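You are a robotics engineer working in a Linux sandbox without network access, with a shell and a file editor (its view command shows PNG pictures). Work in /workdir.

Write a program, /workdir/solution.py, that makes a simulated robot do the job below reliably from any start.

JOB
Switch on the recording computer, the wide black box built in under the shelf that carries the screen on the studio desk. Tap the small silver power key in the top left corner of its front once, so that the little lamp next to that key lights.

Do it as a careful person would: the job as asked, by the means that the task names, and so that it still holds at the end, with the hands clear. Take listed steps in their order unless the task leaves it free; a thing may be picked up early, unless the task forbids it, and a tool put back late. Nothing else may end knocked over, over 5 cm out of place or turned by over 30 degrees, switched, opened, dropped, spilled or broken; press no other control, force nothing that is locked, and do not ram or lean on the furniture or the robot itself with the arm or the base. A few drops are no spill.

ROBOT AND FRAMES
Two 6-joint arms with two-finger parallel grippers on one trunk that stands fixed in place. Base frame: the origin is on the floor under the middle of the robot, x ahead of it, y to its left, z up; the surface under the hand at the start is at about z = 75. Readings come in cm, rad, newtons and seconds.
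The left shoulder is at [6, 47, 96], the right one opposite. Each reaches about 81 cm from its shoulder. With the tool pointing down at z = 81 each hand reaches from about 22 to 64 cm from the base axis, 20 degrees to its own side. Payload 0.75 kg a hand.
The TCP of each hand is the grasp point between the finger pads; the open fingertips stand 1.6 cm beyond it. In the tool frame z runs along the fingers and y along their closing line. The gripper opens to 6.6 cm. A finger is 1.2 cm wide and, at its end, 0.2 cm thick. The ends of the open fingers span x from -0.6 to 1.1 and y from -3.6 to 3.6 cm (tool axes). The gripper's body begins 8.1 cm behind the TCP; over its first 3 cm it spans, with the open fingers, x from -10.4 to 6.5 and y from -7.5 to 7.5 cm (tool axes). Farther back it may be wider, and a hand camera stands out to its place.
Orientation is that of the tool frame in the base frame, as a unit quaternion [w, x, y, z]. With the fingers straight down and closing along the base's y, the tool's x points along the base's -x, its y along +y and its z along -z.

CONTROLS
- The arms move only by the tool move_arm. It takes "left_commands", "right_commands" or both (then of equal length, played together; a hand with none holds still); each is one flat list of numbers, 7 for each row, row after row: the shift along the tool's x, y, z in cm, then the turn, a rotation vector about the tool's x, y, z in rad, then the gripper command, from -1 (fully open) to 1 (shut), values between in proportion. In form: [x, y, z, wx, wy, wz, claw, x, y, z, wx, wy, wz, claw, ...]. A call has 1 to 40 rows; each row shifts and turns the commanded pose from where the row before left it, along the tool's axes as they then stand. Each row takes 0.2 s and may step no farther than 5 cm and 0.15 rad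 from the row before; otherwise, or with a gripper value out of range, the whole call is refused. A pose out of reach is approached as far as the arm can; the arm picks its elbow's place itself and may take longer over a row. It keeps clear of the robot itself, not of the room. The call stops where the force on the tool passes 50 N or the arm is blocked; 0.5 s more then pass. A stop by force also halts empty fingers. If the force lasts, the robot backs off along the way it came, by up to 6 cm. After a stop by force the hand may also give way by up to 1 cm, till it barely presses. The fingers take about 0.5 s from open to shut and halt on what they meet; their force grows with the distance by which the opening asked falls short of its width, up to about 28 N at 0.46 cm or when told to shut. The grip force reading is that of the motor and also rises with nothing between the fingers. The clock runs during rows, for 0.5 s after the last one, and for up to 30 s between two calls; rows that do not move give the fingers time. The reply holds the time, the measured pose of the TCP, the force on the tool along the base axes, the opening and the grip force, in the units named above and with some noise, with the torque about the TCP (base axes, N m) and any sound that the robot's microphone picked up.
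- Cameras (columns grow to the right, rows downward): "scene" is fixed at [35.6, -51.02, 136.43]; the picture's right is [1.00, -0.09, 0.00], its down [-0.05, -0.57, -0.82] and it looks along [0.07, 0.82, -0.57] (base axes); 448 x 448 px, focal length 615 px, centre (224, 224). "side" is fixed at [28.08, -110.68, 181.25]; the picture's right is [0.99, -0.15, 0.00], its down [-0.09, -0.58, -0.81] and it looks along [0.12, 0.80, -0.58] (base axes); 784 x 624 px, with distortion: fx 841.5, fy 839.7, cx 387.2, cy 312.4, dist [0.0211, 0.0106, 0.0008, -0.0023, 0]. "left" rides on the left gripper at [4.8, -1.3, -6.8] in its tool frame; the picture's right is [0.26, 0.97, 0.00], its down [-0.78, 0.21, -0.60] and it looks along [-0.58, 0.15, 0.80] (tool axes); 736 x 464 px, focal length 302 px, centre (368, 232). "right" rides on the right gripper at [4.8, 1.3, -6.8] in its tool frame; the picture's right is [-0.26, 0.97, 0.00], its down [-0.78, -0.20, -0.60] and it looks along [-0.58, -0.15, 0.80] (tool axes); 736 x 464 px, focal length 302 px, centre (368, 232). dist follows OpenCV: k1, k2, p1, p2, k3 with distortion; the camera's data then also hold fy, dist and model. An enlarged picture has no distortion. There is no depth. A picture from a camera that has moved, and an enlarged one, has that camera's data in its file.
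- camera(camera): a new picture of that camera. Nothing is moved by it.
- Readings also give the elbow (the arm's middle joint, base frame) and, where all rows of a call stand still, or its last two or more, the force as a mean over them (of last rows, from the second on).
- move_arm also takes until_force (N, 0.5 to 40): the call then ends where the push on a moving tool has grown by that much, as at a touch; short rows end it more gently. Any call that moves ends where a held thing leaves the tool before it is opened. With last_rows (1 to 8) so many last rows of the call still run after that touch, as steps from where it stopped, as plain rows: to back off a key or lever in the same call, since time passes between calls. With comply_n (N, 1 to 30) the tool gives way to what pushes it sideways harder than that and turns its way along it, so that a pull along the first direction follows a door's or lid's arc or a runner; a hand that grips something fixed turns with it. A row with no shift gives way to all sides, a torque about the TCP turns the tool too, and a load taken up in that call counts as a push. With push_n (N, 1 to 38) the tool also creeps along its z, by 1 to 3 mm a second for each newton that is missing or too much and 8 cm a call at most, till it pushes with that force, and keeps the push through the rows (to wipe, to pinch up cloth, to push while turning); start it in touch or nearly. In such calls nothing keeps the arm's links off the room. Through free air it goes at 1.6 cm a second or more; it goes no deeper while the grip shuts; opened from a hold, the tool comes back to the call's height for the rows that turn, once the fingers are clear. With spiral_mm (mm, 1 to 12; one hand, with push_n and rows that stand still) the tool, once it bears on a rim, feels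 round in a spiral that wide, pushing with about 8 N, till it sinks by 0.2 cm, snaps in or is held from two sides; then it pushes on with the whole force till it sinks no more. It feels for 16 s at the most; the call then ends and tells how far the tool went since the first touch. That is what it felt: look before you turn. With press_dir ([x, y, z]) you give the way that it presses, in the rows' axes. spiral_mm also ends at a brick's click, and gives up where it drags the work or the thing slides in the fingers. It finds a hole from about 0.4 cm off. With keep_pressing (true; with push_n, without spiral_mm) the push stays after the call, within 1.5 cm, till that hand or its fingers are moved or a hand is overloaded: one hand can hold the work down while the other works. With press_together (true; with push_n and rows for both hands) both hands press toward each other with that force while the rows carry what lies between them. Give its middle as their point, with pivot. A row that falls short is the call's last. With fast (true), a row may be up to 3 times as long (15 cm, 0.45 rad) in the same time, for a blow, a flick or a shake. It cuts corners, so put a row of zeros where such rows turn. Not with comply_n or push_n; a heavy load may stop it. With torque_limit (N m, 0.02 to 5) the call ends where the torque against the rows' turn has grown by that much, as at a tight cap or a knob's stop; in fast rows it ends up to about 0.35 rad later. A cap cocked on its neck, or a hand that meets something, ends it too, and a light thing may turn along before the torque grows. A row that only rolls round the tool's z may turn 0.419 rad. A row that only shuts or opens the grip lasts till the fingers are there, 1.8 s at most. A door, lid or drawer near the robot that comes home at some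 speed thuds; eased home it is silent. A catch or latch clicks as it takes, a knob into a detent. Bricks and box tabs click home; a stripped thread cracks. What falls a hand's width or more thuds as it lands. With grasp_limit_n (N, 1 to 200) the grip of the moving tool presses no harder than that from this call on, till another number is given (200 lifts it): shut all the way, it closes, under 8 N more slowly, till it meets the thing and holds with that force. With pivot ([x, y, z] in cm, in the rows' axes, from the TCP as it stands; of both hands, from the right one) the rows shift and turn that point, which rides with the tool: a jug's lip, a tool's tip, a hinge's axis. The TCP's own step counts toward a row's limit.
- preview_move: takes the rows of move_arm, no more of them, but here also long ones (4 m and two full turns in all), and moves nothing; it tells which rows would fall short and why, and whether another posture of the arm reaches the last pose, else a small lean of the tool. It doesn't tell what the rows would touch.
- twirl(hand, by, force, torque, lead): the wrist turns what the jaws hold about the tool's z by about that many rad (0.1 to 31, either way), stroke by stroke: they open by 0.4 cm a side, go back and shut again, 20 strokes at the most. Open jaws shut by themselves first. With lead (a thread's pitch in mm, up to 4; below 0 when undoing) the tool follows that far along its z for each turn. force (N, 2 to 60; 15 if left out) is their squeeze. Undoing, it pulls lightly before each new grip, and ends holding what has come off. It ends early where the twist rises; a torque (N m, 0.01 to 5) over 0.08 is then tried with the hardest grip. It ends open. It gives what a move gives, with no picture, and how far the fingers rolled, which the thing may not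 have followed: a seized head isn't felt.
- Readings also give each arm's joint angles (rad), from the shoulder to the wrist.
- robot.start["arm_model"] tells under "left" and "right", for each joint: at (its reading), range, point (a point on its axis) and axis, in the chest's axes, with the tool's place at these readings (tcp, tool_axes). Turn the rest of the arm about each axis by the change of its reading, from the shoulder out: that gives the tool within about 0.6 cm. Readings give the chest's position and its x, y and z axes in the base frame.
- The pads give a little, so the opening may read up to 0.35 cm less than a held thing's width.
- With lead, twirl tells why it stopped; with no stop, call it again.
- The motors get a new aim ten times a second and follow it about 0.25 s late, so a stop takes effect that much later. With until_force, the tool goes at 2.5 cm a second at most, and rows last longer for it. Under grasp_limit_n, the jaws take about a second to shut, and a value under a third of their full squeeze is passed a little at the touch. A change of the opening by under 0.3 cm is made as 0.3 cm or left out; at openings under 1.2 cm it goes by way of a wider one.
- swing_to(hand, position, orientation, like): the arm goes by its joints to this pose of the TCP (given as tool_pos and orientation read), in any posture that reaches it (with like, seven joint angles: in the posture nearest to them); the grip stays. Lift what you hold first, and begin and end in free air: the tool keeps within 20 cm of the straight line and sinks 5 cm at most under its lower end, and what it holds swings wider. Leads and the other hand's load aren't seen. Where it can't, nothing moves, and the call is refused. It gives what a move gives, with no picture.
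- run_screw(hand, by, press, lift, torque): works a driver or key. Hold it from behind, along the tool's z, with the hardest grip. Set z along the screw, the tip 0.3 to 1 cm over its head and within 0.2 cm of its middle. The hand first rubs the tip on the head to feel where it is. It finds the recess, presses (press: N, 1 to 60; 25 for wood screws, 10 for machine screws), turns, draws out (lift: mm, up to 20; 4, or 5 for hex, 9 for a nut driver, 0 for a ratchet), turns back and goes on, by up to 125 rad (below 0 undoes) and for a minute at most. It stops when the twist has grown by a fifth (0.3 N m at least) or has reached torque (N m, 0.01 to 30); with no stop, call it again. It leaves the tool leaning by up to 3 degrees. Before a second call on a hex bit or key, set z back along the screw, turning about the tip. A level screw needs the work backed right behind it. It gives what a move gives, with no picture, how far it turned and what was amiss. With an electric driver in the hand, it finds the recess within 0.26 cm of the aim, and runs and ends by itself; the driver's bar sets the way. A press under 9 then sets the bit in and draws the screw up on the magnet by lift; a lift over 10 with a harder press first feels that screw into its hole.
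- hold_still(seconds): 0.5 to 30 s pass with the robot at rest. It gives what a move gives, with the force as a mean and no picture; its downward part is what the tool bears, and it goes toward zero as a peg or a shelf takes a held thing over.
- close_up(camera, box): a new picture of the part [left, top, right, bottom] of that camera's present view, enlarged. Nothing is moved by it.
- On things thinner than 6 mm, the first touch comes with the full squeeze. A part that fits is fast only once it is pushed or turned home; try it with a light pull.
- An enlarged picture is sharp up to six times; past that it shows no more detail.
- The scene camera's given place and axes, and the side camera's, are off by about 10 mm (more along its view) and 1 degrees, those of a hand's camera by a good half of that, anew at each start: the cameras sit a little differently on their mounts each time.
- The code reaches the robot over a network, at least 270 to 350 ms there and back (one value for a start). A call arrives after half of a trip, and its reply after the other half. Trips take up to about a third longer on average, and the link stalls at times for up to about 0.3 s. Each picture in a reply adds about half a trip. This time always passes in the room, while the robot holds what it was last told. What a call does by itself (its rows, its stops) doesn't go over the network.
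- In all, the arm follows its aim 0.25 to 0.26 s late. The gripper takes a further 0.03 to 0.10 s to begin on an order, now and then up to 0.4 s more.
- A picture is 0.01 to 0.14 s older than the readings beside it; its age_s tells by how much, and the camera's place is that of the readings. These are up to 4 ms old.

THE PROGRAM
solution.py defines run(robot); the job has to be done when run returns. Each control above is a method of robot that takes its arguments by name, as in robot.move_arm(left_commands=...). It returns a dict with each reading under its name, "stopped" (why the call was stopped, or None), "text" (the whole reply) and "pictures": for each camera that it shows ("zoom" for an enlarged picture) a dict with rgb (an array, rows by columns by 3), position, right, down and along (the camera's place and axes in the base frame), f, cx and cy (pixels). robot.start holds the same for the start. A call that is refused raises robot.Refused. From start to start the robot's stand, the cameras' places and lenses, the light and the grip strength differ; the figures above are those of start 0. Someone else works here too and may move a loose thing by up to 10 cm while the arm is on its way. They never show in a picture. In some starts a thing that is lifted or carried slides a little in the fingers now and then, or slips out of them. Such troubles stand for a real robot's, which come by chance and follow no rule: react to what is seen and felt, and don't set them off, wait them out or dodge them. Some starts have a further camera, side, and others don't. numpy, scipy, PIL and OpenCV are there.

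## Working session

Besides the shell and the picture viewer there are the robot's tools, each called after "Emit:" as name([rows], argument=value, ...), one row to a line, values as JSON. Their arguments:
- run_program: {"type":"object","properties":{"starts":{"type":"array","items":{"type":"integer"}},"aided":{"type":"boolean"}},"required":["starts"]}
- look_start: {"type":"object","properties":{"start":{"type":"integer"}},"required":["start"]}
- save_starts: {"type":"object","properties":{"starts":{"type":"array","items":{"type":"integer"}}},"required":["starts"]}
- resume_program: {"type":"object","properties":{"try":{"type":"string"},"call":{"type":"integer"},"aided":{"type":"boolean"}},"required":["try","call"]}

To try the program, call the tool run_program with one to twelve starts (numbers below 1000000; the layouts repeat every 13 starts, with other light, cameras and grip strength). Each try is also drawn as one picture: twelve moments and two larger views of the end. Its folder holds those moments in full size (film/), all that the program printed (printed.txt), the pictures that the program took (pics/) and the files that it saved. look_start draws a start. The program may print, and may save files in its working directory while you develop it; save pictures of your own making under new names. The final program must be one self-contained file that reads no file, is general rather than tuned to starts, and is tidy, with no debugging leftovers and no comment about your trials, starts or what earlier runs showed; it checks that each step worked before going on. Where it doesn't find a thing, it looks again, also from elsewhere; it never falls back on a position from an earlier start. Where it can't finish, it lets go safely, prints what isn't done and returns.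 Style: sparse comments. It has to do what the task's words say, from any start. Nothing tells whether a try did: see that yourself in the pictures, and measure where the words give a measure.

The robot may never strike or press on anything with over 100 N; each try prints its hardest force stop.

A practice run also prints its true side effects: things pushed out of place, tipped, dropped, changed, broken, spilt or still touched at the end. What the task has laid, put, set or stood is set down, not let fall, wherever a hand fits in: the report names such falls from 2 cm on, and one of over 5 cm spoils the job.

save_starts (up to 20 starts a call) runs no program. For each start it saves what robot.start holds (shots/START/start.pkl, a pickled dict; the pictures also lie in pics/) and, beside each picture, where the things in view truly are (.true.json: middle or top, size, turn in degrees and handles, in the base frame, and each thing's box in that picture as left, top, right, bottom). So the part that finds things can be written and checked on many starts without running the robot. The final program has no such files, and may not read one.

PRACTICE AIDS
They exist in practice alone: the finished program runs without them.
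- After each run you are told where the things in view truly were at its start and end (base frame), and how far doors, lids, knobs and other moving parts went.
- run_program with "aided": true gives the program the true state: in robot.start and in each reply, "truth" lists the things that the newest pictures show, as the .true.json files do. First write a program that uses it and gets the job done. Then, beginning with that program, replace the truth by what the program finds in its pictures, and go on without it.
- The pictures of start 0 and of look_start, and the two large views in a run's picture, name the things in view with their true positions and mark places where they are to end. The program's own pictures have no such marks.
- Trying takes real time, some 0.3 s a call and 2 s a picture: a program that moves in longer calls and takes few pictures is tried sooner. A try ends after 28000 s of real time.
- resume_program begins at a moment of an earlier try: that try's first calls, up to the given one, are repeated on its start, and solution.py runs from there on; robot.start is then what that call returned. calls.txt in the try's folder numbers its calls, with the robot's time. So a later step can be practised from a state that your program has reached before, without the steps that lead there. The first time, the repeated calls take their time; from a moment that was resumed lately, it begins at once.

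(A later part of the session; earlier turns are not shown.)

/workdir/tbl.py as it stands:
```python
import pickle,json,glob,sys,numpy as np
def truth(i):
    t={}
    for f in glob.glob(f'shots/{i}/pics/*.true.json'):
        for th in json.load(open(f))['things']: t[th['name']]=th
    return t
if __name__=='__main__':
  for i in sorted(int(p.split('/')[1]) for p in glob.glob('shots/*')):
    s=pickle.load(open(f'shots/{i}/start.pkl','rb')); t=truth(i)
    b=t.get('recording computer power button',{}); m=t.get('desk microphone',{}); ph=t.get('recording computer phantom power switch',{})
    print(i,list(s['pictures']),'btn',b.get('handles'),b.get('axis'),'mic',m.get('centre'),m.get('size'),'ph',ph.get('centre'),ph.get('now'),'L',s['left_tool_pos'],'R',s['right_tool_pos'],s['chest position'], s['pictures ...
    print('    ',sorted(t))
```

Emit:
run_program(starts=[0], aided=true)

```text
start 0: the program ran to its end; ended at 33 s after 34 calls; force stops 0; side effects: none; picture: runs/002_start0/film.png
truly, at the start (base frame, cm): recording computer power button middle [60.9, 3.0, 84.5], slid to -0.0 (shut 0.0, open 0.3); desk microphone middle [51.1, 10.0, 88.9], turned 3.0 degrees; escape key middle [31.5, -33.8, 76.4], slid to -0.0 (shut 0.0, open 0.3); recording computer gain knob middle [61.1, -13.0, 80.2], turned to -0.0 degrees (shut 0.0, open 270.0); recording computer phantom power switch middle [60.0, -5.0, 79.5], turned to -0.0 degrees (shut 0.0, open 50.0); microphone lead middle [56.5, -1.5, 75.4]; recording computer monitor knob middle [61.5, -20.5, 80.2], turned to 135.0 degrees (shut 0.0, open 270.0); trackball middle [49.3, -36.7, 77.1], turned -17.0 degrees; recording computer phones knob middle [61.8, -28.0, 80.2], turned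 to 135.0 degrees (shut 0.0, open 270.0); space bar middle [32.5, -44.7, 76.4], slid to -0.0 (shut 0.0, open 0.3)
truly, at the end (base frame, cm): recording computer power button middle [60.9, 3.0, 84.5], slid to -0.0 (shut 0.0, open 0.3); recording computer phantom power switch middle [60.0, -5.0, 79.5], turned to -0.0 degrees (shut 0.0, open 50.0); microphone lead middle [56.5, -1.5, 75.4]; desk microphone middle [51.1, 10.0, 88.9], turned 3.0 degrees; recording computer gain knob middle [61.1, -13.0, 80.2], turned to -0.0 degrees (shut 0.0, open 270.0); recording computer monitor knob middle [61.5, -20.5, 80.2], turned to 135.0 degrees (shut 0.0, open 270.0); recording computer phones knob middle [61.8, -28.0, 80.2], turned to 135.0 degrees (shut 0.0, open 270.0); trackball middle [49.3, -36.7, 77.1], turned -17.0 degrees; escape key middle [31.5, -33.8, 76.4], slid to -0.0 (shut 0.0, open 0.3); space bar middle [32.5, -44.7, 76.4], slid to -0.0 (shut 0.0, open 0.3); wide screen middle [76.3, -28.7, 112.5], turned -87.0 degrees
truly, parts that move: recording computer power button slides from 0 (shut) to 3 (open) mm: -0 at the start, -0 to -0 on the way, -0 at the end; escape key slides from 0 (shut) to 3 (open) mm: -0 at the start, -0 to -0 on the way, -0 at the end; recording computer gain knob turns from 0 (shut) to 270 (open) degrees: -0 at the start, -0 to -0 on the way, -0 at the end; recording computer phantom power switch turns from 0 (shut) to 50 (open) degrees: -0 at the start, -0 to -0 on the way, -0 at the end; recording computer monitor knob turns from 0 (shut) to 270 (open) degrees: 135 at the start, 135 to 135 on the way, 135 at the end; recording computer phones knob turns from 0 (shut) to 270 (open) degrees: 135 at the start, 135 to 135 on the way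, 135 at the end; space bar slides from 0 (shut) to 3 (open) mm: -0 at the start, -0 to -0 on the way, -0 at the end
.67, 0.0, 1.669, -2.539, 0.469, 2.695]
cam ['stopped', 'text', 'taken', 'truth', 'pictures'] taken
every row is in reach
go5 19.2 [55.35, -0.47, 86.56] [0.551, -0.233, 0.784, 0.163] F [-12.7, -11.3, 6.9] 0.0 None [] [0.824, 0.822, 0.0, 1.424, -2.492, 0.393, 2.613]
   err [ 0.05 -0.05  0.08] [ 0.04 -0.19  0.19]
still 20.4 [55.43, -0.36, 86.52] [0.552, -0.233, 0.784, 0.163] F [-14.0, -11.9, 6.3] 0.0 None [] [0.824, 0.826, 0.0, 1.417, -2.492, 0.391, 2.613]
cam ['stopped', 'text', 'taken', 'truth', 'pictures'] taken
every row is in reach
go2 22.5 [57.56, 1.06, 85.47] [0.551, -0.233, 0.785, 0.159] F [-14.8, -12.8, 6.4] 0.0 None [] [0.815, 0.92, 0.0, 1.257, -2.375, 0.335, 2.484]
   err [-0.11 -0.05  0.02] [-0.34 -0.23 -0.09]
still 23.8 [57.6, 1.1, 85.48] [0.551, -0.232, 0.786, 0.16] F [-15.1, -13.7, 6.8] 0.0 None [] [0.815, 0.922, 0.0, 1.253, -2.372, 0.335, 2.482]
cam ['stopped', 'text', 'taken', 'truth', 'pictures'] taken
zoom ['stopped', 'text', '2.90 times; it has an f, cx and cy of its own', 'truth', 'pictures'] 2.90 times; it has an f, cx and cy of its own
side ['stopped', 'text', 'taken', 'truth', 'pictures'] taken
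press 30.0 [56.86, 0.99, 83.54] [0.54, -0.236, 0.793, 0.154] F [16.0, 14.6, -11.6] 0.0 None [] [0.824, 0.941, 0.0, 1.271, -2.367, 0.344, 2.482]
clock: 30.0
left_tool_pos: [32.8, 13.21, 100.98]
left_orientation: [-0.004, 0.001, 1.0, 0.005]
left_contact_force: [2.9, -2.6, 1.1]
left_ft_torque: [0.22, 0.23, -0.04]
left_width: 6.6
left_grasp_force: 0.1
left_joint angles: [0.901, 0.26, 0.0, 1.393, 0.0, 1.501, 0.897]
left_elbow: [14.4, 36.39, 123.4]
right_tool_pos: [56.86, 0.99, 83.54]
right_orientation: [0.54, -0.236, 0.793, 0.154]
right_contact_force: [16.0, 14.6, -11.6]
right_ft_torque: [-0.06, 0.35, 0.09]
right_width: 0.0
right_grasp_force: 21.7
right_joint angles: [0.824, 0.941, 0.0, 1.271, -2.367, 0.344, 2.482]
right_elbow: [24.91, -26.59, 108.91]
right joints allow a turn about the tool's z of: [0.524, -5.585]
a touch in row 15; it went on from row 17
chest position: [0.02, 0.0, 96.0]
chest axes: [[1.0, 0.0, 0.0], [0.0, 1.0, 0.0], [0.0, 0.0, 1.0]]
cam ['stopped', 'text', 'taken', 'truth', 'pictures'] taken
zoom ['stopped', 'text', '2.90 times; it has an f, cx and cy of its own', 'truth', 'pictures'] 2.90 times; it has an f, cx and cy of its own
back 32.6 [49.23, -3.93, 87.56] [0.543, -0.236, 0.791, 0.154] F [12.0, 13.4, -8.4] 0.0 None [] [0.878, 0.632, 0.0, 1.758, -2.519, 0.513, 2.684]
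cam ['stopped', 'text', 'taken', 'truth', 'pictures'] taken
```

```bash
cd /workdir; ls runs/002_start0 runs/002_start0/*/; grep -v "^cam\|^left_\|^chest" runs/002_start0/printed.txt | head -36; cat runs/002_start0/calls.txt | cut -c1-150 | head -8
```

```text
runs/002_start0:
calls.txt
film
film.png
log.pkl
pics
printed.txt
solution.py

runs/002_start0/film/:
00_0s.png
01_5s.png
02_5s.png
03_10s.png
04_16s.png
05_16s.png
06_21s.png
07_21s.png
08_25s.png
09_30s.png
10_30s.png
11_33s.png

runs/002_start0/pics/:
000_left.json
000_left.png
000_right.json
000_right.png
000_scene.json
000_scene.png
000_side.json
000_side.png
001_right.json
001_right.png
003_right.json
003_right.png
005_right.json
005_right.png
008_right.json
008_right.png
012_right.json
012_right.png
017_right.json
017_right.png
022_right.json
022_right.png
026_right.json
026_right.png
031_right.json
031_right.png
032_zoom.json
032_zoom.png
033_scene.json
033_scene.png
035_right.json
035_right.png
037_zoom.json
037_zoom.png
039_right.json
039_right.png
start 0.0 [33.46, -11.47, 100.05] [-0.005, 0.0, 1.0, -0.005] F [0.0, 0.1, -0.2] 6.6 None ['scene', 'right', 'left', 'side'] [0.913, 0.328, 0.0, 1.326, 0.0, 1.503, 0.911]
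grip 1.8 [33.45, -11.48, 100.05] [-0.005, 0.0, 1.0, -0.006] F [-3.1, -5.0, -3.5] 3.3 None [] [0.913, 0.328, 0.0, 1.326, 0.0, 1.503, 0.911]
grip 3.6 [33.43, -11.5, 100.05] [-0.005, 0.0, 1.0, -0.006] F [-5.9, -7.9, -5.0] 0.0 None [] [0.913, 0.328, 0.0, 1.326, 0.0, 1.504, 0.911]
grip 5.1 [33.43, -11.5, 100.05] [-0.005, 0.0, 1.0, -0.006] F [-7.1, -8.1, -5.2] 0.0 None [] [0.913, 0.328, 0.0, 1.326, 0.0, 1.504, 0.911]
clock: 5.1
right_tool_pos: [33.43, -11.5, 100.05]
right_orientation: [-0.005, 0.0, 1.0, -0.006]
right_contact_force: [-7.1, -8.1, -5.2]
right_mean force: [-7.17, -8.23, -4.7]
right_ft_torque: [0.22, -0.3, -0.02]
right_width: 0.0
right_grasp_force: 22.1
right_joint angles: [0.913, 0.328, 0.0, 1.326, 0.0, 1.504, 0.911]
right_elbow: [15.3, -34.89, 122.49]
right joints allow a turn about the tool's z of: [2.094, -3.84]
every row is in reach
go22 8.2 [42.18, -8.53, 94.04] [0.302, -0.143, 0.941, 0.05] F [1.0, 1.7, 5.5] 0.0 None [] [0.946, 0.337, 0.0, 1.648, -0.552, 0.712, 0.986]
   err [0.05 0.04 0.88] [ 0.62 -0.49 -0.44]
still 9.5 [42.23, -8.5, 94.03] [0.302, -0.144, 0.941, 0.05] F [1.4, 1.6, 6.5] 0.0 None [] [0.946, 0.337, 0.0, 1.649, -0.555, 0.709, 0.986]
every row is in reach
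go14 12.2 [48.07, -4.86, 89.6] [0.446, -0.215, 0.862, 0.11] F [-8.1, -7.2, 5.1] 0.0 None [] [0.895, 0.524, 0.0, 1.686, -1.513, 0.332, 1.751]
   err [-0.17 -0.03 -0.36] [-0.26  0.22  0.08]
still 13.4 [48.09, -4.84, 89.59] [0.446, -0.216, 0.861, 0.111] F [-7.4, -6.4, 5.4] 0.0 None [] [0.894, 0.524, 0.0, 1.686, -1.515, 0.326, 1.751]
every row is in reach
go10 15.7 [51.13, -3.02, 87.97] [0.544, -0.23, 0.79, 0.163] F [-9.7, -9.9, 6.2] 0.0 None [] [0.855, 0.668, 0.0, 1.67, -2.529, 0.466, 2.69]
   err [-0.23 -0.05 -0.22] [-0.07  0.88 -0.11]
still 16.9 [51.13, -2.94, 87.96] [0.546, -0.232, 0.788, 0.163] F [-10.4, -8.5, 6.0] 0.0 None [] [0.855, 0.67, 0.0, 1.669, -2.539, 0.469, 2.695]
every row is in reach
go5 19.2 [55.35, -0.47, 86.56] [0.551, -0.233, 0.784, 0.163] F [-12.7, -11.3, 6.9] 0.0 None [] [0.824, 0.822, 0.0, 1.424, -2.492, 0.393, 2.613]
   err [ 0.05 -0.05  0.08] [ 0.04 -0.19  0.19]
still 20.4 [55.43, -0.36, 86.52] [0.552, -0.233, 0.784, 0.163] F [-14.0, -11.9, 6.3] 0.0 None [] [0.824, 0.826, 0.0, 1.417, -2.492, 0.391, 2.613]
every row is in reach
go2 22.5 [57.56, 1.06, 85.47] [0.551, -0.233, 0.785, 0.159] F [-14.8, -12.8, 6.4] 0.0 None [] [0.815, 0.92, 0.0, 1.257, -2.375, 0.335, 2.484]
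   err [-0.11 -0.05  0.02] [-0.34 -0.23 -0.09]
still 23.8 [57.6, 1.1, 85.48] [0.551, -0.232, 0.786, 0.16] F [-15.1, -13.7, 6.8] 0.0 None [] [0.815, 0.922, 0.0, 1.253, -2.372, 0.335, 2.482]
zoom ['stopped', 'text', '2.90 times; it has an f, cx and cy of its own', 'truth', 'pictures'] 2.90 times; it has an f, cx and cy of its own
1 0.2 s camera
2 1.8 s move_arm
3 2.2 s camera
4 3.6 s move_arm
5 3.9 s camera
6 5.1 s move_arm
7 5.5 s camera
8 6.0 s preview_move
```

View /workdir/runs/002_start0/film.png

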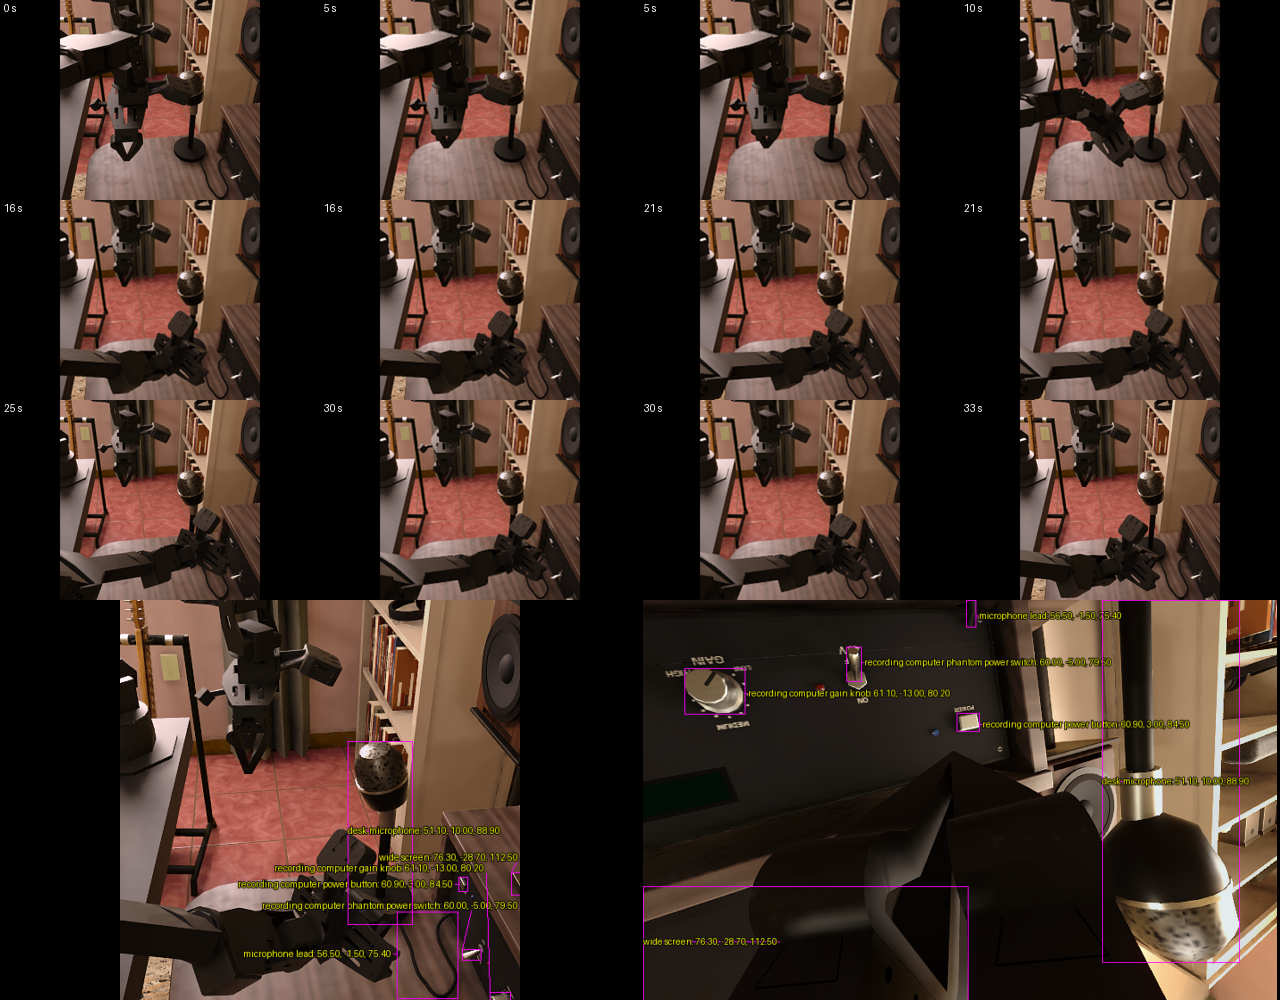

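```bash
cd /workdir; cat > mont.py <<'E'
import sys,cv2,numpy as np
def mont(ims,n,out,size=None,gamma=1.0):
    size=size or ims[0].shape[1::-1]
    ims=[cv2.resize(i,size,interpolation=cv2.INTER_AREA) for i in ims]
    while len(ims)%n: ims.append(np.zeros_like(ims[0]))
    M=np.vstack([np.hstack(ims[j:j+n]) for j in range(0,len(ims),n)])
    cv2.imwrite(out,(255*(M/255.)**gamma).astype(np.uint8))
if __name__=='__main__':
    mont([cv2.imread(f) for f in sys.argv[3:]],int(sys.argv[1]),'pics/z.png',gamma=float(sys.argv[2]))
E
cd runs/002_start0/pics; python3 - <<'E'
import sys; sys.path.insert(0,'/workdir')
from mont import *
mont([cv2.imread(f+'.png') for f in '003_right 005_right 012_right 017_right 022_right 026_right 031_right 035_right 039_right'.split()],3,'/workdir/pics/z.png',size=(600,378),gamma=0.7)
E
```

```text
(no output)
```

View /workdir/pics/z.png

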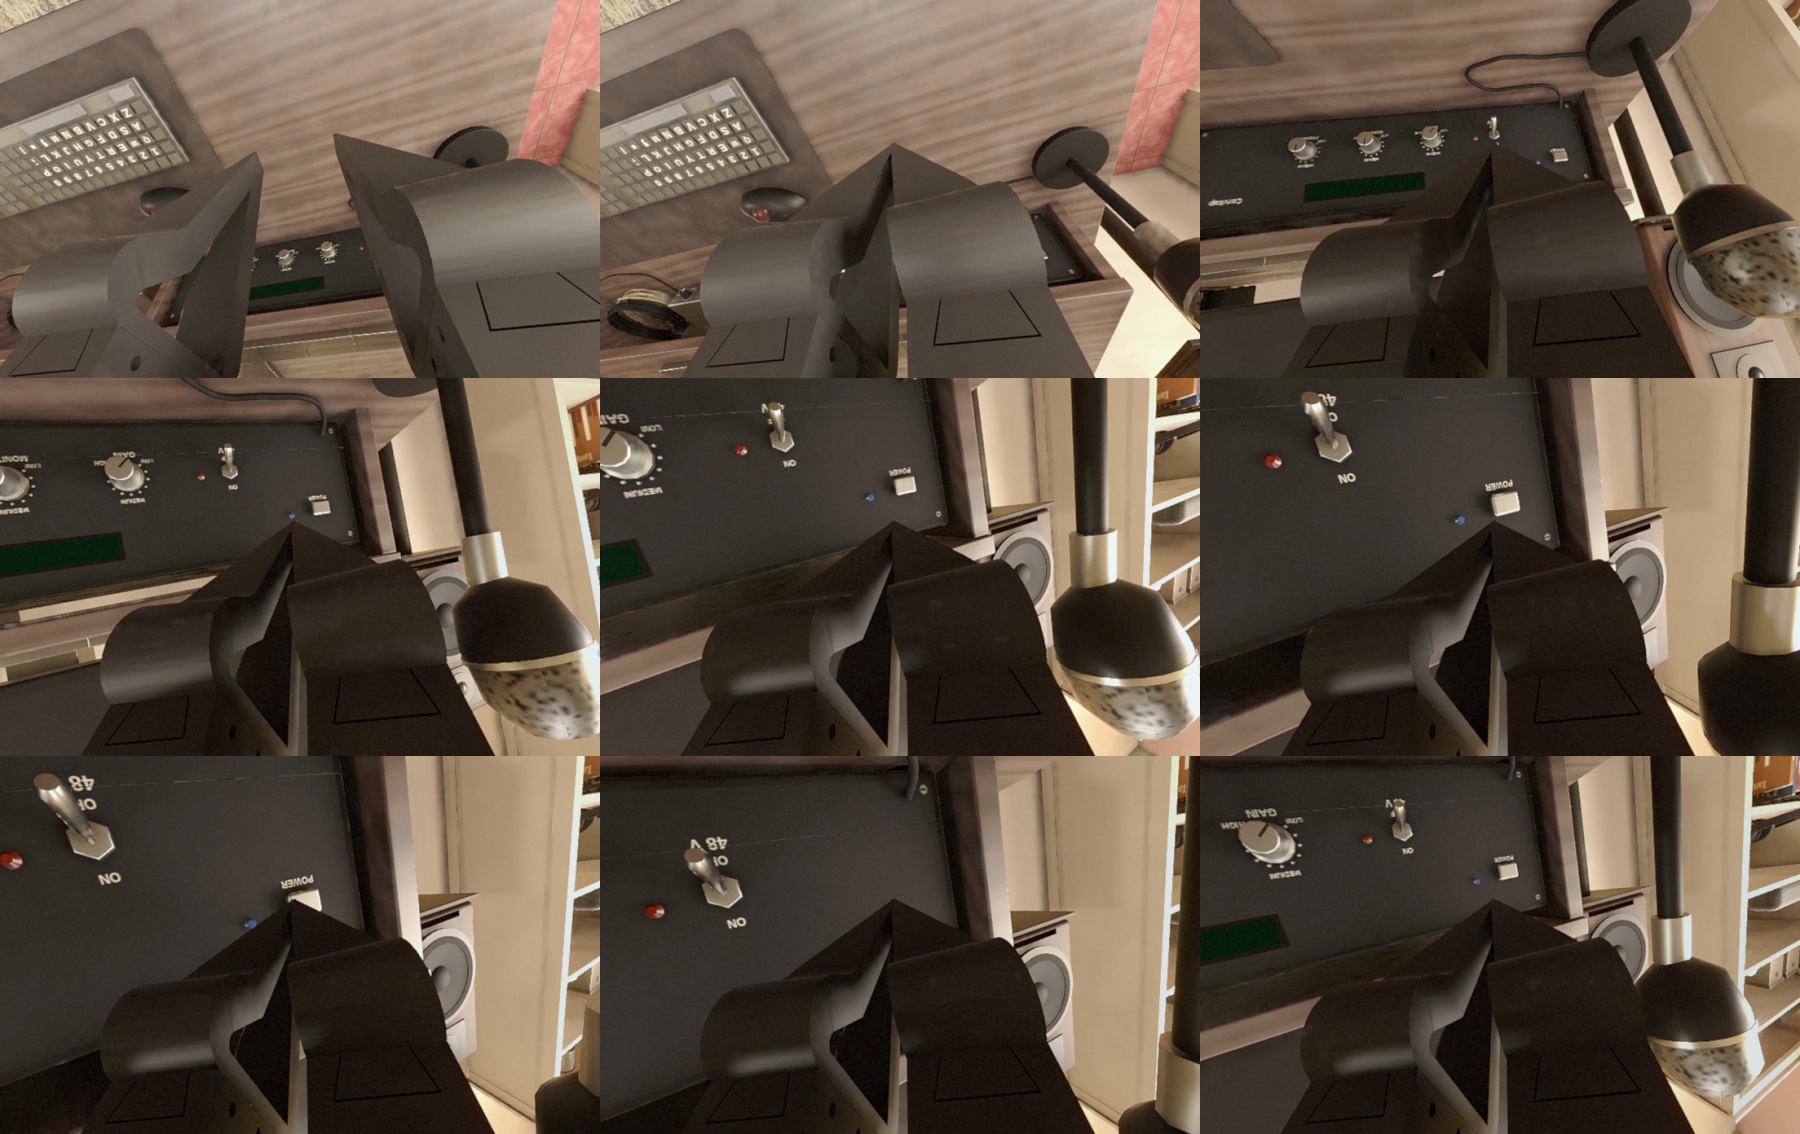

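```bash
cd /workdir/runs/002_start0/pics; python3 - <<'E'
import sys; sys.path.insert(0,'/workdir')
from mont import *
def crop(f,x,y,w,h,s):
    im=cv2.imread(f+'.png')[y:y+h,x:x+w]; im=cv2.resize(im,None,fx=s,fy=s,interpolation=cv2.INTER_CUBIC)
    for gx in range((x+49)//50*50,x+w,50): cv2.putText(im,'|'+str(gx),(int((gx-x+.5)*s)-2,12),0,.45,(0,255,255))
    for gy in range((y+49)//50*50,y+h,50): cv2.putText(im,'-'+str(gy),(0,int((gy-y+.5)*s)+4),0,.45,(0,255,255))
    return im
mont([crop('017_right',210,20,280,200,3),crop('026_right',190,20,280,200,3),crop('001_right',230,80,280,200,3),cv2.imread('032_zoom.png')],2,'/workdir/pics/z.png',gamma=0.7)
E
cat 032_zoom.json; python3 -c "import cv2;print(cv2.imread('032_zoom.png').shape)"
```

```text
{"position": [50.27, -2.15, 83.41], "right": [-0.4497, 0.8607, 0.2384], "down": [-0.1378, -0.3306, 0.9336], "along": [0.8824, 0.3871, 0.2673], "f": 877.2, "cx": 478.2, "cy": 469.8, "age_s": 0.039}(464, 736, 3)
```

View /workdir/pics/z.png

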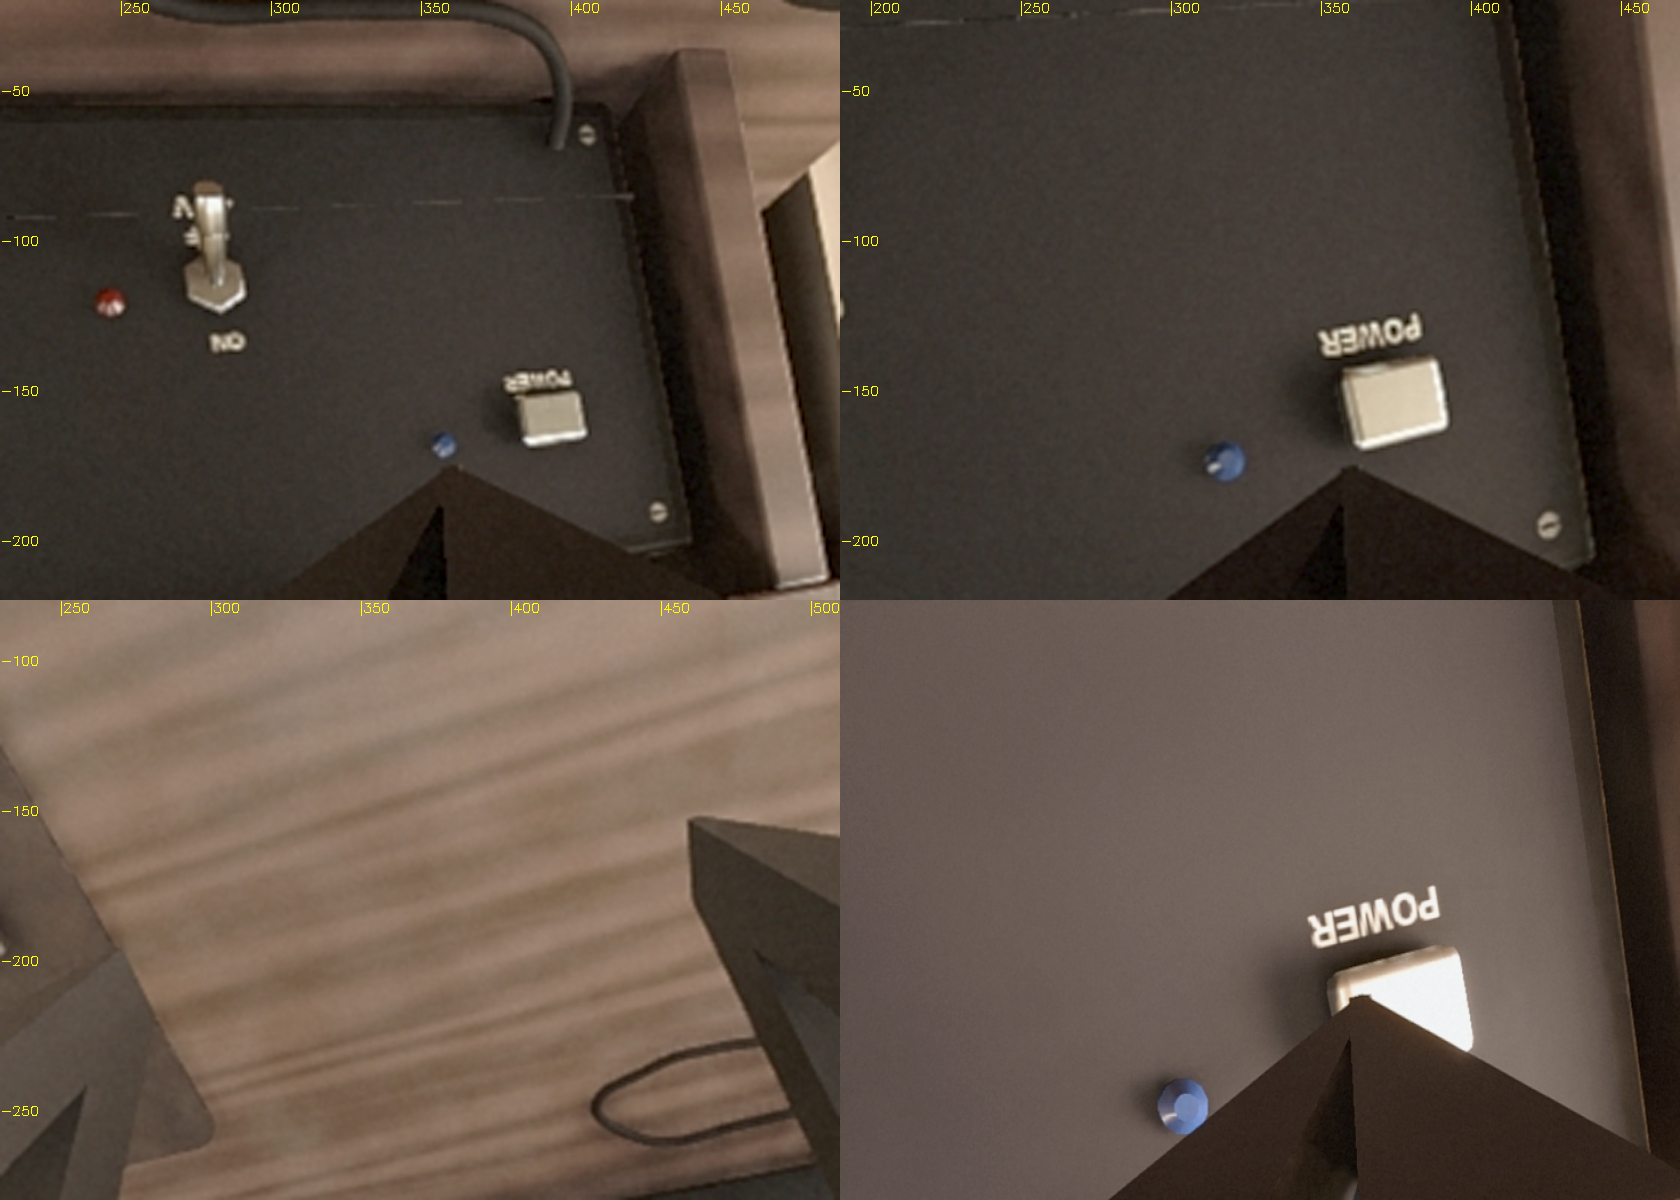

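```bash
cd /workdir; cat > blob0.py <<'E'
import cv2,numpy as np,json
def blobs(rgb,k=61):
    v=cv2.GaussianBlur(rgb.max(2),(0,0),0.7)
    bg=cv2.medianBlur(v,k).astype(float)
    m=((v>bg*1.4+18)&(bg<60)).astype(np.uint8)
    m=cv2.morphologyEx(m,cv2.MORPH_CLOSE,np.ones((1,5),np.uint8))
    n,lab,st,c=cv2.connectedComponentsWithStats(m)
    return [(c[i].round(1).tolist(),st[i,2:].tolist(),rgb[lab==i].mean(0).astype(int).tolist()) for i in range(1,n) if st[i,4]>5 and st[i,3]>2]
if __name__=='__main__':
  for f in '012 017 022 026 031 035 039'.split():
    rgb=cv2.imread(f'runs/002_start0/pics/{f}_right.png')[:,:,::-1]
    print(f,' '.join(f'{b[0]}{b[1][:2]}'.replace(' ','') for b in blobs(rgb) if b[0][0]<485 and b[0][1]<260))
E
python3 blob0.py; cd runs/002_start0/pics; python3 - <<'E'
import sys; sys.path.insert(0,'/workdir')
from mont import *
def crop(f,x,y,w,h,s):
    im=cv2.imread(f+'.png')[y:y+h,x:x+w]; im=cv2.resize(im,None,fx=s,fy=s,interpolation=cv2.INTER_CUBIC)
    for gx in range((x+49)//50*50,x+w,50): cv2.putText(im,'|'+str(gx),(int((gx-x+.5)*s)-2,12),0,.45,(0,255,255))
    for gy in range((y+49)//50*50,y+h,50): cv2.putText(im,'-'+str(gy),(0,int((gy-y+.5)*s)+4),0,.45,(0,255,255))
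    return im
mont([crop('012_right',0,100,540,210,3)],1,'/workdir/pics/z.png',gamma=0.7)
E
```

```text
012 [406.1,117.2][12,5] [449.3,129.7][3,3] [359.8,157.1][16,28] [284.1,170.5][41,37] [208.7,177.0][42,39] [5.8,165.1][5,5] [127.5,181.7][46,33] [337.6,169.6][6,6] [364.7,175.7][4,4] [440.7,189.7][23,17] [414.4,199.0][5,5] [128.9,203.2][21,6] [472.9,215.7][5,6] [30.7,247.7][42,10]
017 [324.8,41.3][90,9] [405.4,64.6][4,6] [464.9,161.0][60,152] [279.7,102.6][25,44] [151.3,114.2][69,49] [17.3,98.7][35,9] [179.4,101.3][16,6] [39.7,107.4][21,6] [28.8,113.4][5,4] [246.6,121.0][10,9] [29.3,133.8][26,28] [285.4,133.4][12,7] [171.3,139.5][4,4] [149.0,141.5][5,4] [160.8,142.6][5,4] [388.7,146.3][23,8] [162.6,150.4][30,8] [28.1,150.6][5,4] [393.7,159.2][24,19] [14.7,154.5][5,4] [17.5,162.8][36,10] [357.9,168.8][7,6] [429.0,190.2][7,7]
022 [218.5,59.8][41,62] [17.8,49.5][36,12] [62.3,61.2][28,10] [50.1,70.1][6,5] [62.7,97.2][22,35] [173.0,88.2][15,12] [232.1,104.3][17,10] [72.4,112.0][7,5] [367.6,114.4][28,10] [7.7,120.8][7,4] [63.3,122.9][6,5] [374.4,131.9][28,25] [27.6,128.1][7,5] [47.2,128.9][6,5] [52.6,139.9][49,15] [331.4,146.5][9,8] [456.2,169.5][4,19] [414.8,166.7][7,8] [406.5,181.1][8,3] [456.2,213.8][47,27]
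026 [146.1,34.8][45,44] [164.7,86.0][46,36] [89.6,102.3][21,17] [179.6,122.4][24,14] [366.3,131.3][35,15] [374.7,153.7][35,31] [319.3,174.4][12,10] [422.4,197.7][21,18] [483.3,213.2][22,28]
031 [60.7,41.9][46,51] [99.7,32.7][32,20] [107.1,58.7][23,15] [71.8,73.1][6,5] [79.8,80.8][4,4] [115.7,109.2][60,43] [13.4,128.1][28,21] [134.0,149.7][29,17] [363.9,154.0][41,17] [378.0,175.5][42,28] [425.0,201.5][22,13] [308.5,206.2][14,11]
035 [388.4,25.0][2,7] [396.6,40.7][10,13] [142.4,106.8][27,17] [118.1,125.4][30,44] [147.8,127.8][19,13] [151.4,169.0][51,37] [67.5,190.8][24,16] [416.0,197.7][17,12] [167.2,204.4][25,14]
039 [390.4,22.5][6,8] [445.2,111.8][22,154] [244.4,77.4][34,53] [74.3,69.5][40,12] [115.0,78.7][22,8] [52.7,96.3][53,51] [104.8,86.2][5,5] [110.5,112.5][31,38] [205.5,102.5][12,10] [254.4,115.8][14,9] [372.4,125.7][24,9] [113.3,130.7][6,5] [378.1,141.4][25,22] [84.4,134.4][6,4] [99.9,135.4][5,4] [104.0,145.0][39,12] [339.4,153.7][7,6] [413.8,172.7][7,8] [405.0,186.0][11,3] [457.4,214.4][44,26]
```

View /workdir/pics/z.png

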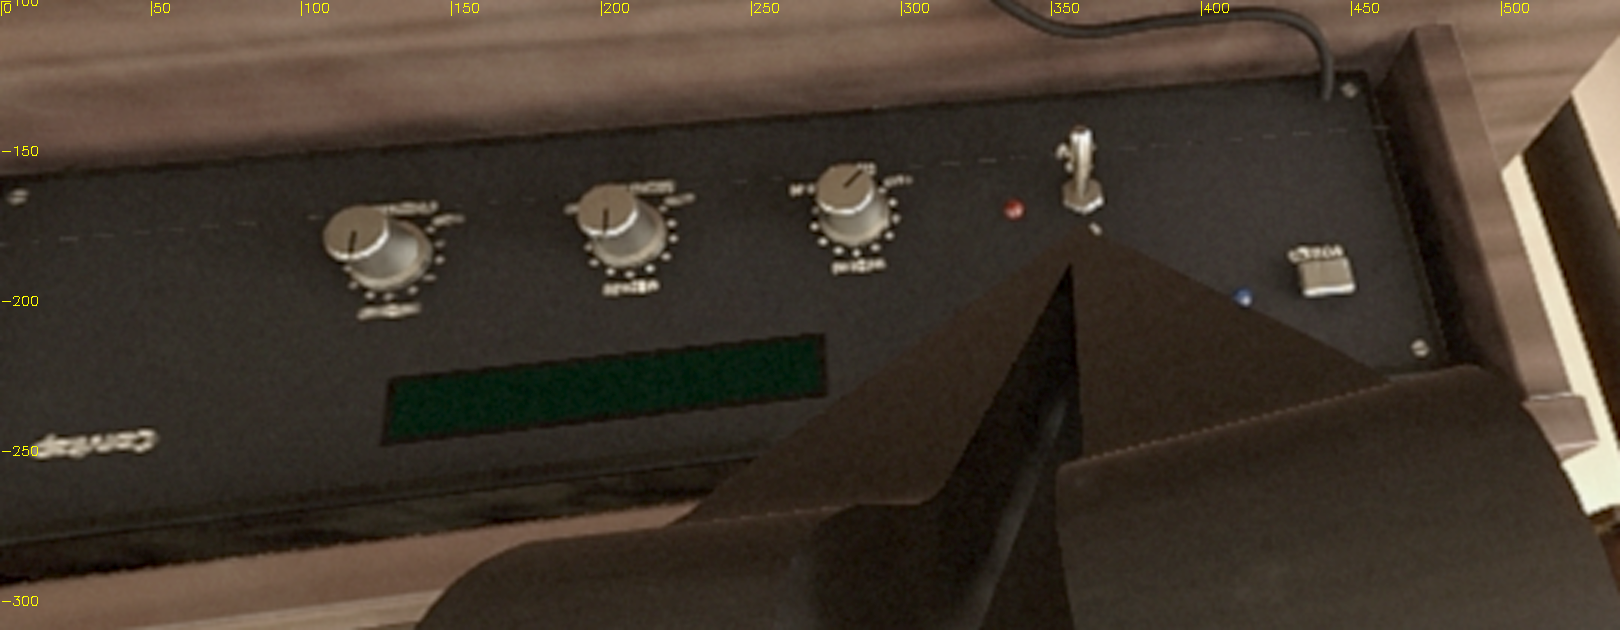

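```bash
cd /workdir; cat > ba0.py <<'E'
import numpy as np,json,pickle
from scipy.optimize import least_squares
from scipy.spatial.transform import Rotation as Ro
np.set_printoptions(precision=2,suppress=True,linewidth=200)
O={'012':dict(sl=(449.3,129.7),sr=(5.8,165.1),red=(337.6,169.6),key=(441.7,190.7),blue=(414.2,199.0),su=(472.9,215.7),m3=(128.9,203.2),m2=(209.7,195),m1=(285.7,188),k1=(281.3,162.7),k2=(202,169),k3=(118.5,176.7),pow=(438,183.5)),
'017':dict(sl=(405.4,64.6),red=(246.4,120.8),on=(285.4,133.4),pow=(388.7,146.6),m1=(162.6,150.4),key=(393.7,158.5),m2=(17.5,162.8),blue=(357.7,168.2),su=(429.0,190.2)),
'022':dict(red=(173.0,88.2),on=(232.1,104.3),pow=(367.6,114.4),key=(374.6,131.6),m1=(52.6,139.9),blue=(331.0,146.0),su=(414.8,166.7)),
'026':dict(red=(89.6,102.3),on=(179.6,122.4),pow=(366.3,131.3),key=(375.3,154),blue=(318,173.5),su=(425.7,194.5)),
'031':dict(red=(13.4,128.1),on=(134.0,149.7),pow=(363.9,154.0),blue=(306.6,205.2)),
'035':dict(sl=(396.6,40.7),red=(67.5,190.8),on=(167.2,204.4)),
'039':dict(sl=(390.4,22.5),red=(205.5,102.5),on=(254.4,115.8),pow=(372.4,125.7),key=(378.3,141.1),m1=(104.0,145.0),blue=(339.0,153.2),su=(413.8,172.7))}
K=np.array([60.6,3,84.5]);RP=Ro.from_euler('z',0.05).as_matrix()
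names=sorted({k for o in O.values() for k in o})
init=dict(sl=(3,-8),sr=(-40,-8),red=(-10.5,-4.3),blue=(-3,0),su=(3,3),m1=(-16,-2),m2=(-23.5,-2),m3=(-31,-2),on=(-8,-3),pow=(0,-1.5))
fr=list(init)
cams={f:json.load(open(f'runs/002_start0/pics/{f}_right.json')) for f in O}
def un(x):
    d,dk,df=x[:3];P={n:np.array([d-(0.15 if n in('red','blue') else 0),*x[3+2*i:5+2*i]]) for i,n in enumerate(fr)}
    P['key']=np.zeros(3)
    for n,u in (('k1',16),('k2',23.5),('k3',31)):P[n]=np.array([dk,-u,-4.3])
    return P,df,x[3+2*len(fr):].reshape(-1,6)
def res(x):
    P,df,C=un(x);r=[]
    for c,(f,o) in zip(C,O.items()):
        j=cams[f];R=Ro.from_rotvec(c[3:]).as_matrix()@np.array([j['right'],j['down'],j['along']]).T;p=np.array(j['position'])+c[:3]
        for n,uv in o.items():
            q=R.T@(K+RP@P[n]-p); r+=list((q[:2]/q[2]*(j['f']+df)+[367.5,231.5]-uv)/0.5)
        r+=list(c[:3]/1.5)+list(c[3:]/0.06)
    return np.r_[r,df/5]
x0=np.r_[0.6,-1,0,np.ravel([init[n] for n in fr]),np.zeros(6*len(O))]
s=least_squares(res,x0,loss='soft_l1');P,df,C=un(s.x)
print(df,np.sqrt((s.fun**2).mean())*.5);[print(n,p) for n,p in P.items()]
RC=np.array([[-0.255,0.967,0],[-0.777,-0.204,-0.596],[-0.576,-0.151,0.803]]).T
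for c,f in zip(C,O):
    j=cams[f];R=Ro.from_rotvec(c[3:]).as_matrix()@np.array([j['right'],j['down'],j['along']]).T;p=np.array(j['position'])+c[:3]
    print(f,c[:3],np.degrees(c[3:]),'cam in panel',RP.T@(p-K))
def ray(u,v): return RC@np.array([(u-367.5)/302.5,(v-231.5)/302.5,1])
a,b=ray(459,153),ray(268,197)
t=np.linalg.lstsq(np.c_[a,-b],[0,6.6,0],rcond=None)[0];print(a*t[0],b*t[1],ray(361,175)*t.mean(), ray(460,178)*(a[2]*t[0])/ray(460,178)[2])
A=(a*t[0]+b*t[1])/2
for c,f in zip(C,O):
    j=cams[f];R=Ro.from_rotvec(c[3:]).as_matrix()@np.array([j['right'],j['down'],j['along']]).T;p=np.array(j['position'])+c[:3]
    print(f,'apex in panel',RP.T@(p+R@RC.T@A-K))
E
python3 ba0.py
```

```text
-4.631951914734126 0.15099174302336513
sl [ 0.74  2.98 -7.97]
sr [  0.74 -43.05  -7.94]
red [  0.59 -10.45  -4.01]
blue [ 0.59 -2.92  0.3 ]
su [0.74 2.99 2.87]
m1 [  0.74 -16.01  -2.45]
m2 [  0.74 -23.54  -2.46]
m3 [  0.74 -31.11  -2.43]
on [ 0.74 -7.91 -2.92]
pow [ 0.74  0.1  -1.19]
key [0. 0. 0.]
k1 [ -1.15 -16.    -4.3 ]
k2 [ -1.15 -23.5   -4.3 ]
k3 [ -1.15 -31.    -4.3 ]
012 [-0.73 -0.25  0.4 ] [-0.89 -0.28  1.26] cam in panel [-27.43 -11.53  12.66]
017 [-1.   -0.31  0.1 ] [-1.47 -0.34  0.23] cam in panel [-21.84  -9.85   5.27]
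022 [-0.99 -0.58 -0.31] [-2.08 -0.54 -0.82] cam in panel [-18.26  -8.9    1.16]
026 [-1.   -0.57 -0.19] [-2.01 -0.03 -0.86] cam in panel [-13.84  -6.54  -0.28]
031 [-0.98 -0.62 -0.24] [-1.91 -0.29 -0.48] cam in panel [-11.59  -5.2   -1.33]
035 [-0.9  -0.55 -0.03] [-1.93  0.49 -0.71] cam in panel [-12.36  -5.3   -2.88]
039 [-0.98 -0.56 -0.22] [-2.1  -0.29 -0.75] cam in panel [-20.36  -9.9    0.95]
[-4.34  1.87  9.21] [-4.28 -4.73  9.24] [-4.3  -1.35  9.25] [-5.24  1.83  9.21]
012 apex in panel [-18.49 -10.5    7.7 ]
017 apex in panel [-12.18  -6.87   3.43]
022 apex in panel [-8.72 -5.15  1.89]
026 apex in panel [-4.3  -2.79  0.52]
031 apex in panel [-2.05 -1.44 -0.52]
035 apex in panel [-2.79 -1.58 -2.49]
039 apex in panel [-10.79  -6.19   1.53]
```

```bash
cd /workdir; cat > kin.py <<'E'
import pickle,numpy as np
from scipy.spatial.transform import Rotation as Ro
from scipy.optimize import least_squares
from tbl import truth
np.set_printoptions(precision=2,suppress=True,linewidth=200)
M=pickle.load(open('shots/0/start.pkl','rb'))['arm_model']
def fk(q,h='right'):
    m=M[h];p=np.array(m['tcp']);R=np.array(m['tool_axes']).T
    q=np.insert(q,2,0)
    for i in (6,5,4,3,1,0):
        r=Ro.from_rotvec(np.array(m['axis'][i])*(q[i]-m['at'][i])).as_matrix();c=np.array(m['point'][i])
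        p=c+r@(p-c);R=r@R
    return p+[0,0,96],R
def ik(p,R,q0,h='right'):
    def f(q):
        a,b=fk(q,h);return np.r_[a-p,20*Ro.from_matrix(b@R.T).as_rotvec()]
    s=least_squares(f,q0);return s.x,np.abs(s.fun).max()
def att(yaw,pitch):
    y,p=np.radians([yaw,pitch])
    z=np.array([np.cos(y)*np.cos(p),np.sin(y)*np.cos(p),-np.sin(p)]); yy=np.array([-np.sin(y),np.cos(y),0])
    return np.column_stack([np.cross(yy,z),yy,z])
if __name__=='__main__':
  for yw,pt in ((30,20),(28,12),(20,12)):
    print(yw,pt)
    for i in (0,1,2,3,4,7,8,10):
        b=truth(i)['recording computer power button'];k=np.array(b['handles'][0]);n=np.array(b['axis']);y=np.degrees(np.arctan2(n[1],n[0]))
        R=att(y+yw,pt);q=[.8,.8,1.3,-2.3*(1 if i!=2 else -1),.4,2.4*(1 if i!=2 else -1)];o=[]
        for d in (9,-1):
            q,e=ik(k-d*n-1.6*R[:,2],R,q);o+=[q,round(e,2)]
        print(' ',i,*o)
E
python3 kin.py
```

```text
30 20
  0 [ 0.93  0.82  1.5  -2.38  0.5   2.57] 0.0 [ 0.79  1.02  1.06 -2.2   0.25  2.29] 0.0
  1 [ 0.94  0.69  1.77 -2.32  0.67  2.63] 0.0 [ 0.76  0.82  1.47 -2.41  0.46  2.58] 0.0
  2 [ 0.1   0.46  2.28  2.71  0.84 -2.96] 0.0 [ 0.05  0.63  1.87  2.52  0.65 -2.76] 0.0
  3 [ 0.96  0.97  1.2  -2.11  0.41  2.28] 0.0 [ 0.83  1.3   0.5  -1.06  0.26  1.13] 0.0
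  4 [ 0.96  0.94  1.22 -1.93  0.51  2.16] 0.0 [ 0.82  1.18  0.71 -1.44  0.34  1.56] 0.0
  7 [ 1.02  0.95  1.22 -2.    0.48  2.21] 0.0 [ 0.88  1.22  0.66 -1.38  0.3   1.48] 0.0
  8 [ 0.92  0.71  1.75 -2.31  0.67  2.62] 0.0 [ 0.75  0.84  1.45 -2.39  0.47  2.57] 0.0
  10 [ 0.97  0.74  1.64 -2.32  0.58  2.57] 0.0 [ 0.81  0.9   1.28 -2.31  0.36  2.44] 0.0
28 12
  0 [ 0.95  0.87  1.51 -2.48  0.7   2.69] 0.0 [ 0.81  1.06  1.08 -2.49  0.44  2.59] 0.0
  1 [ 0.96  0.75  1.77 -2.39  0.87  2.72] 0.0 [ 0.78  0.88  1.48 -2.51  0.66  2.7 ] 0.0
  2 [ 0.11  0.54  2.3   2.82  1.08 -3.05] 0.0 [ 0.06  0.69  1.9   2.69  0.85 -2.91] 0.0
  3 [ 0.98  1.02  1.21 -2.32  0.59  2.5 ] 0.0 [ 0.84  1.32  0.56 -1.87  0.3   1.95] 0.0
  4 [ 0.98  0.99  1.22 -2.14  0.67  2.38] 0.0 [ 0.83  1.22  0.74 -1.93  0.43  2.06] 0.0
  7 [ 1.04  1.    1.22 -2.2   0.64  2.43] 0.0 [ 0.9   1.25  0.69 -1.95  0.39  2.05] 0.0
  8 [ 0.95  0.78  1.75 -2.38  0.87  2.72] 0.0 [ 0.77  0.9   1.46 -2.5   0.67  2.7 ] 0.0
  10 [ 0.99  0.8   1.64 -2.41  0.78  2.68] 0.0 [ 0.82  0.95  1.3  -2.48  0.56  2.63] 0.0
20 12
  0 [ 1.01  0.91  1.43 -2.2   0.76  2.5 ] 0.0 [ 0.86  1.1   1.   -2.12  0.53  2.29] 0.0
  1 [ 1.02  0.79  1.69 -2.14  0.92  2.58] 0.0 [ 0.83  0.91  1.41 -2.22  0.73  2.5 ] 0.0
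  2 [ 0.21  0.54  2.32  3.09  1.08 -3.13] 0.0 [ 0.13  0.67  1.93  2.97  0.83 -3.06] 0.0
  3 [ 1.02  1.06  1.1  -2.03  0.68  2.28] 0.0 [ 0.89  1.5   0.2  -1.35  0.48  1.43] 0.06
  4 [ 1.03  1.05  1.1  -1.89  0.77  2.19] 0.0 [ 0.88  1.32  0.53 -1.61  0.58  1.76] 0.0
  7 [ 1.09  1.06  1.1  -1.94  0.74  2.23] 0.0 [ 0.94  1.36  0.47 -1.59  0.54  1.72] 0.0
  8 [ 1.    0.81  1.66 -2.13  0.93  2.58] 0.0 [ 0.82  0.93  1.38 -2.21  0.74  2.5 ] 0.0
  10 [ 1.04  0.83  1.56 -2.15  0.84  2.52] 0.0 [ 0.88  0.99  1.22 -2.17  0.64  2.39] 0.0
```

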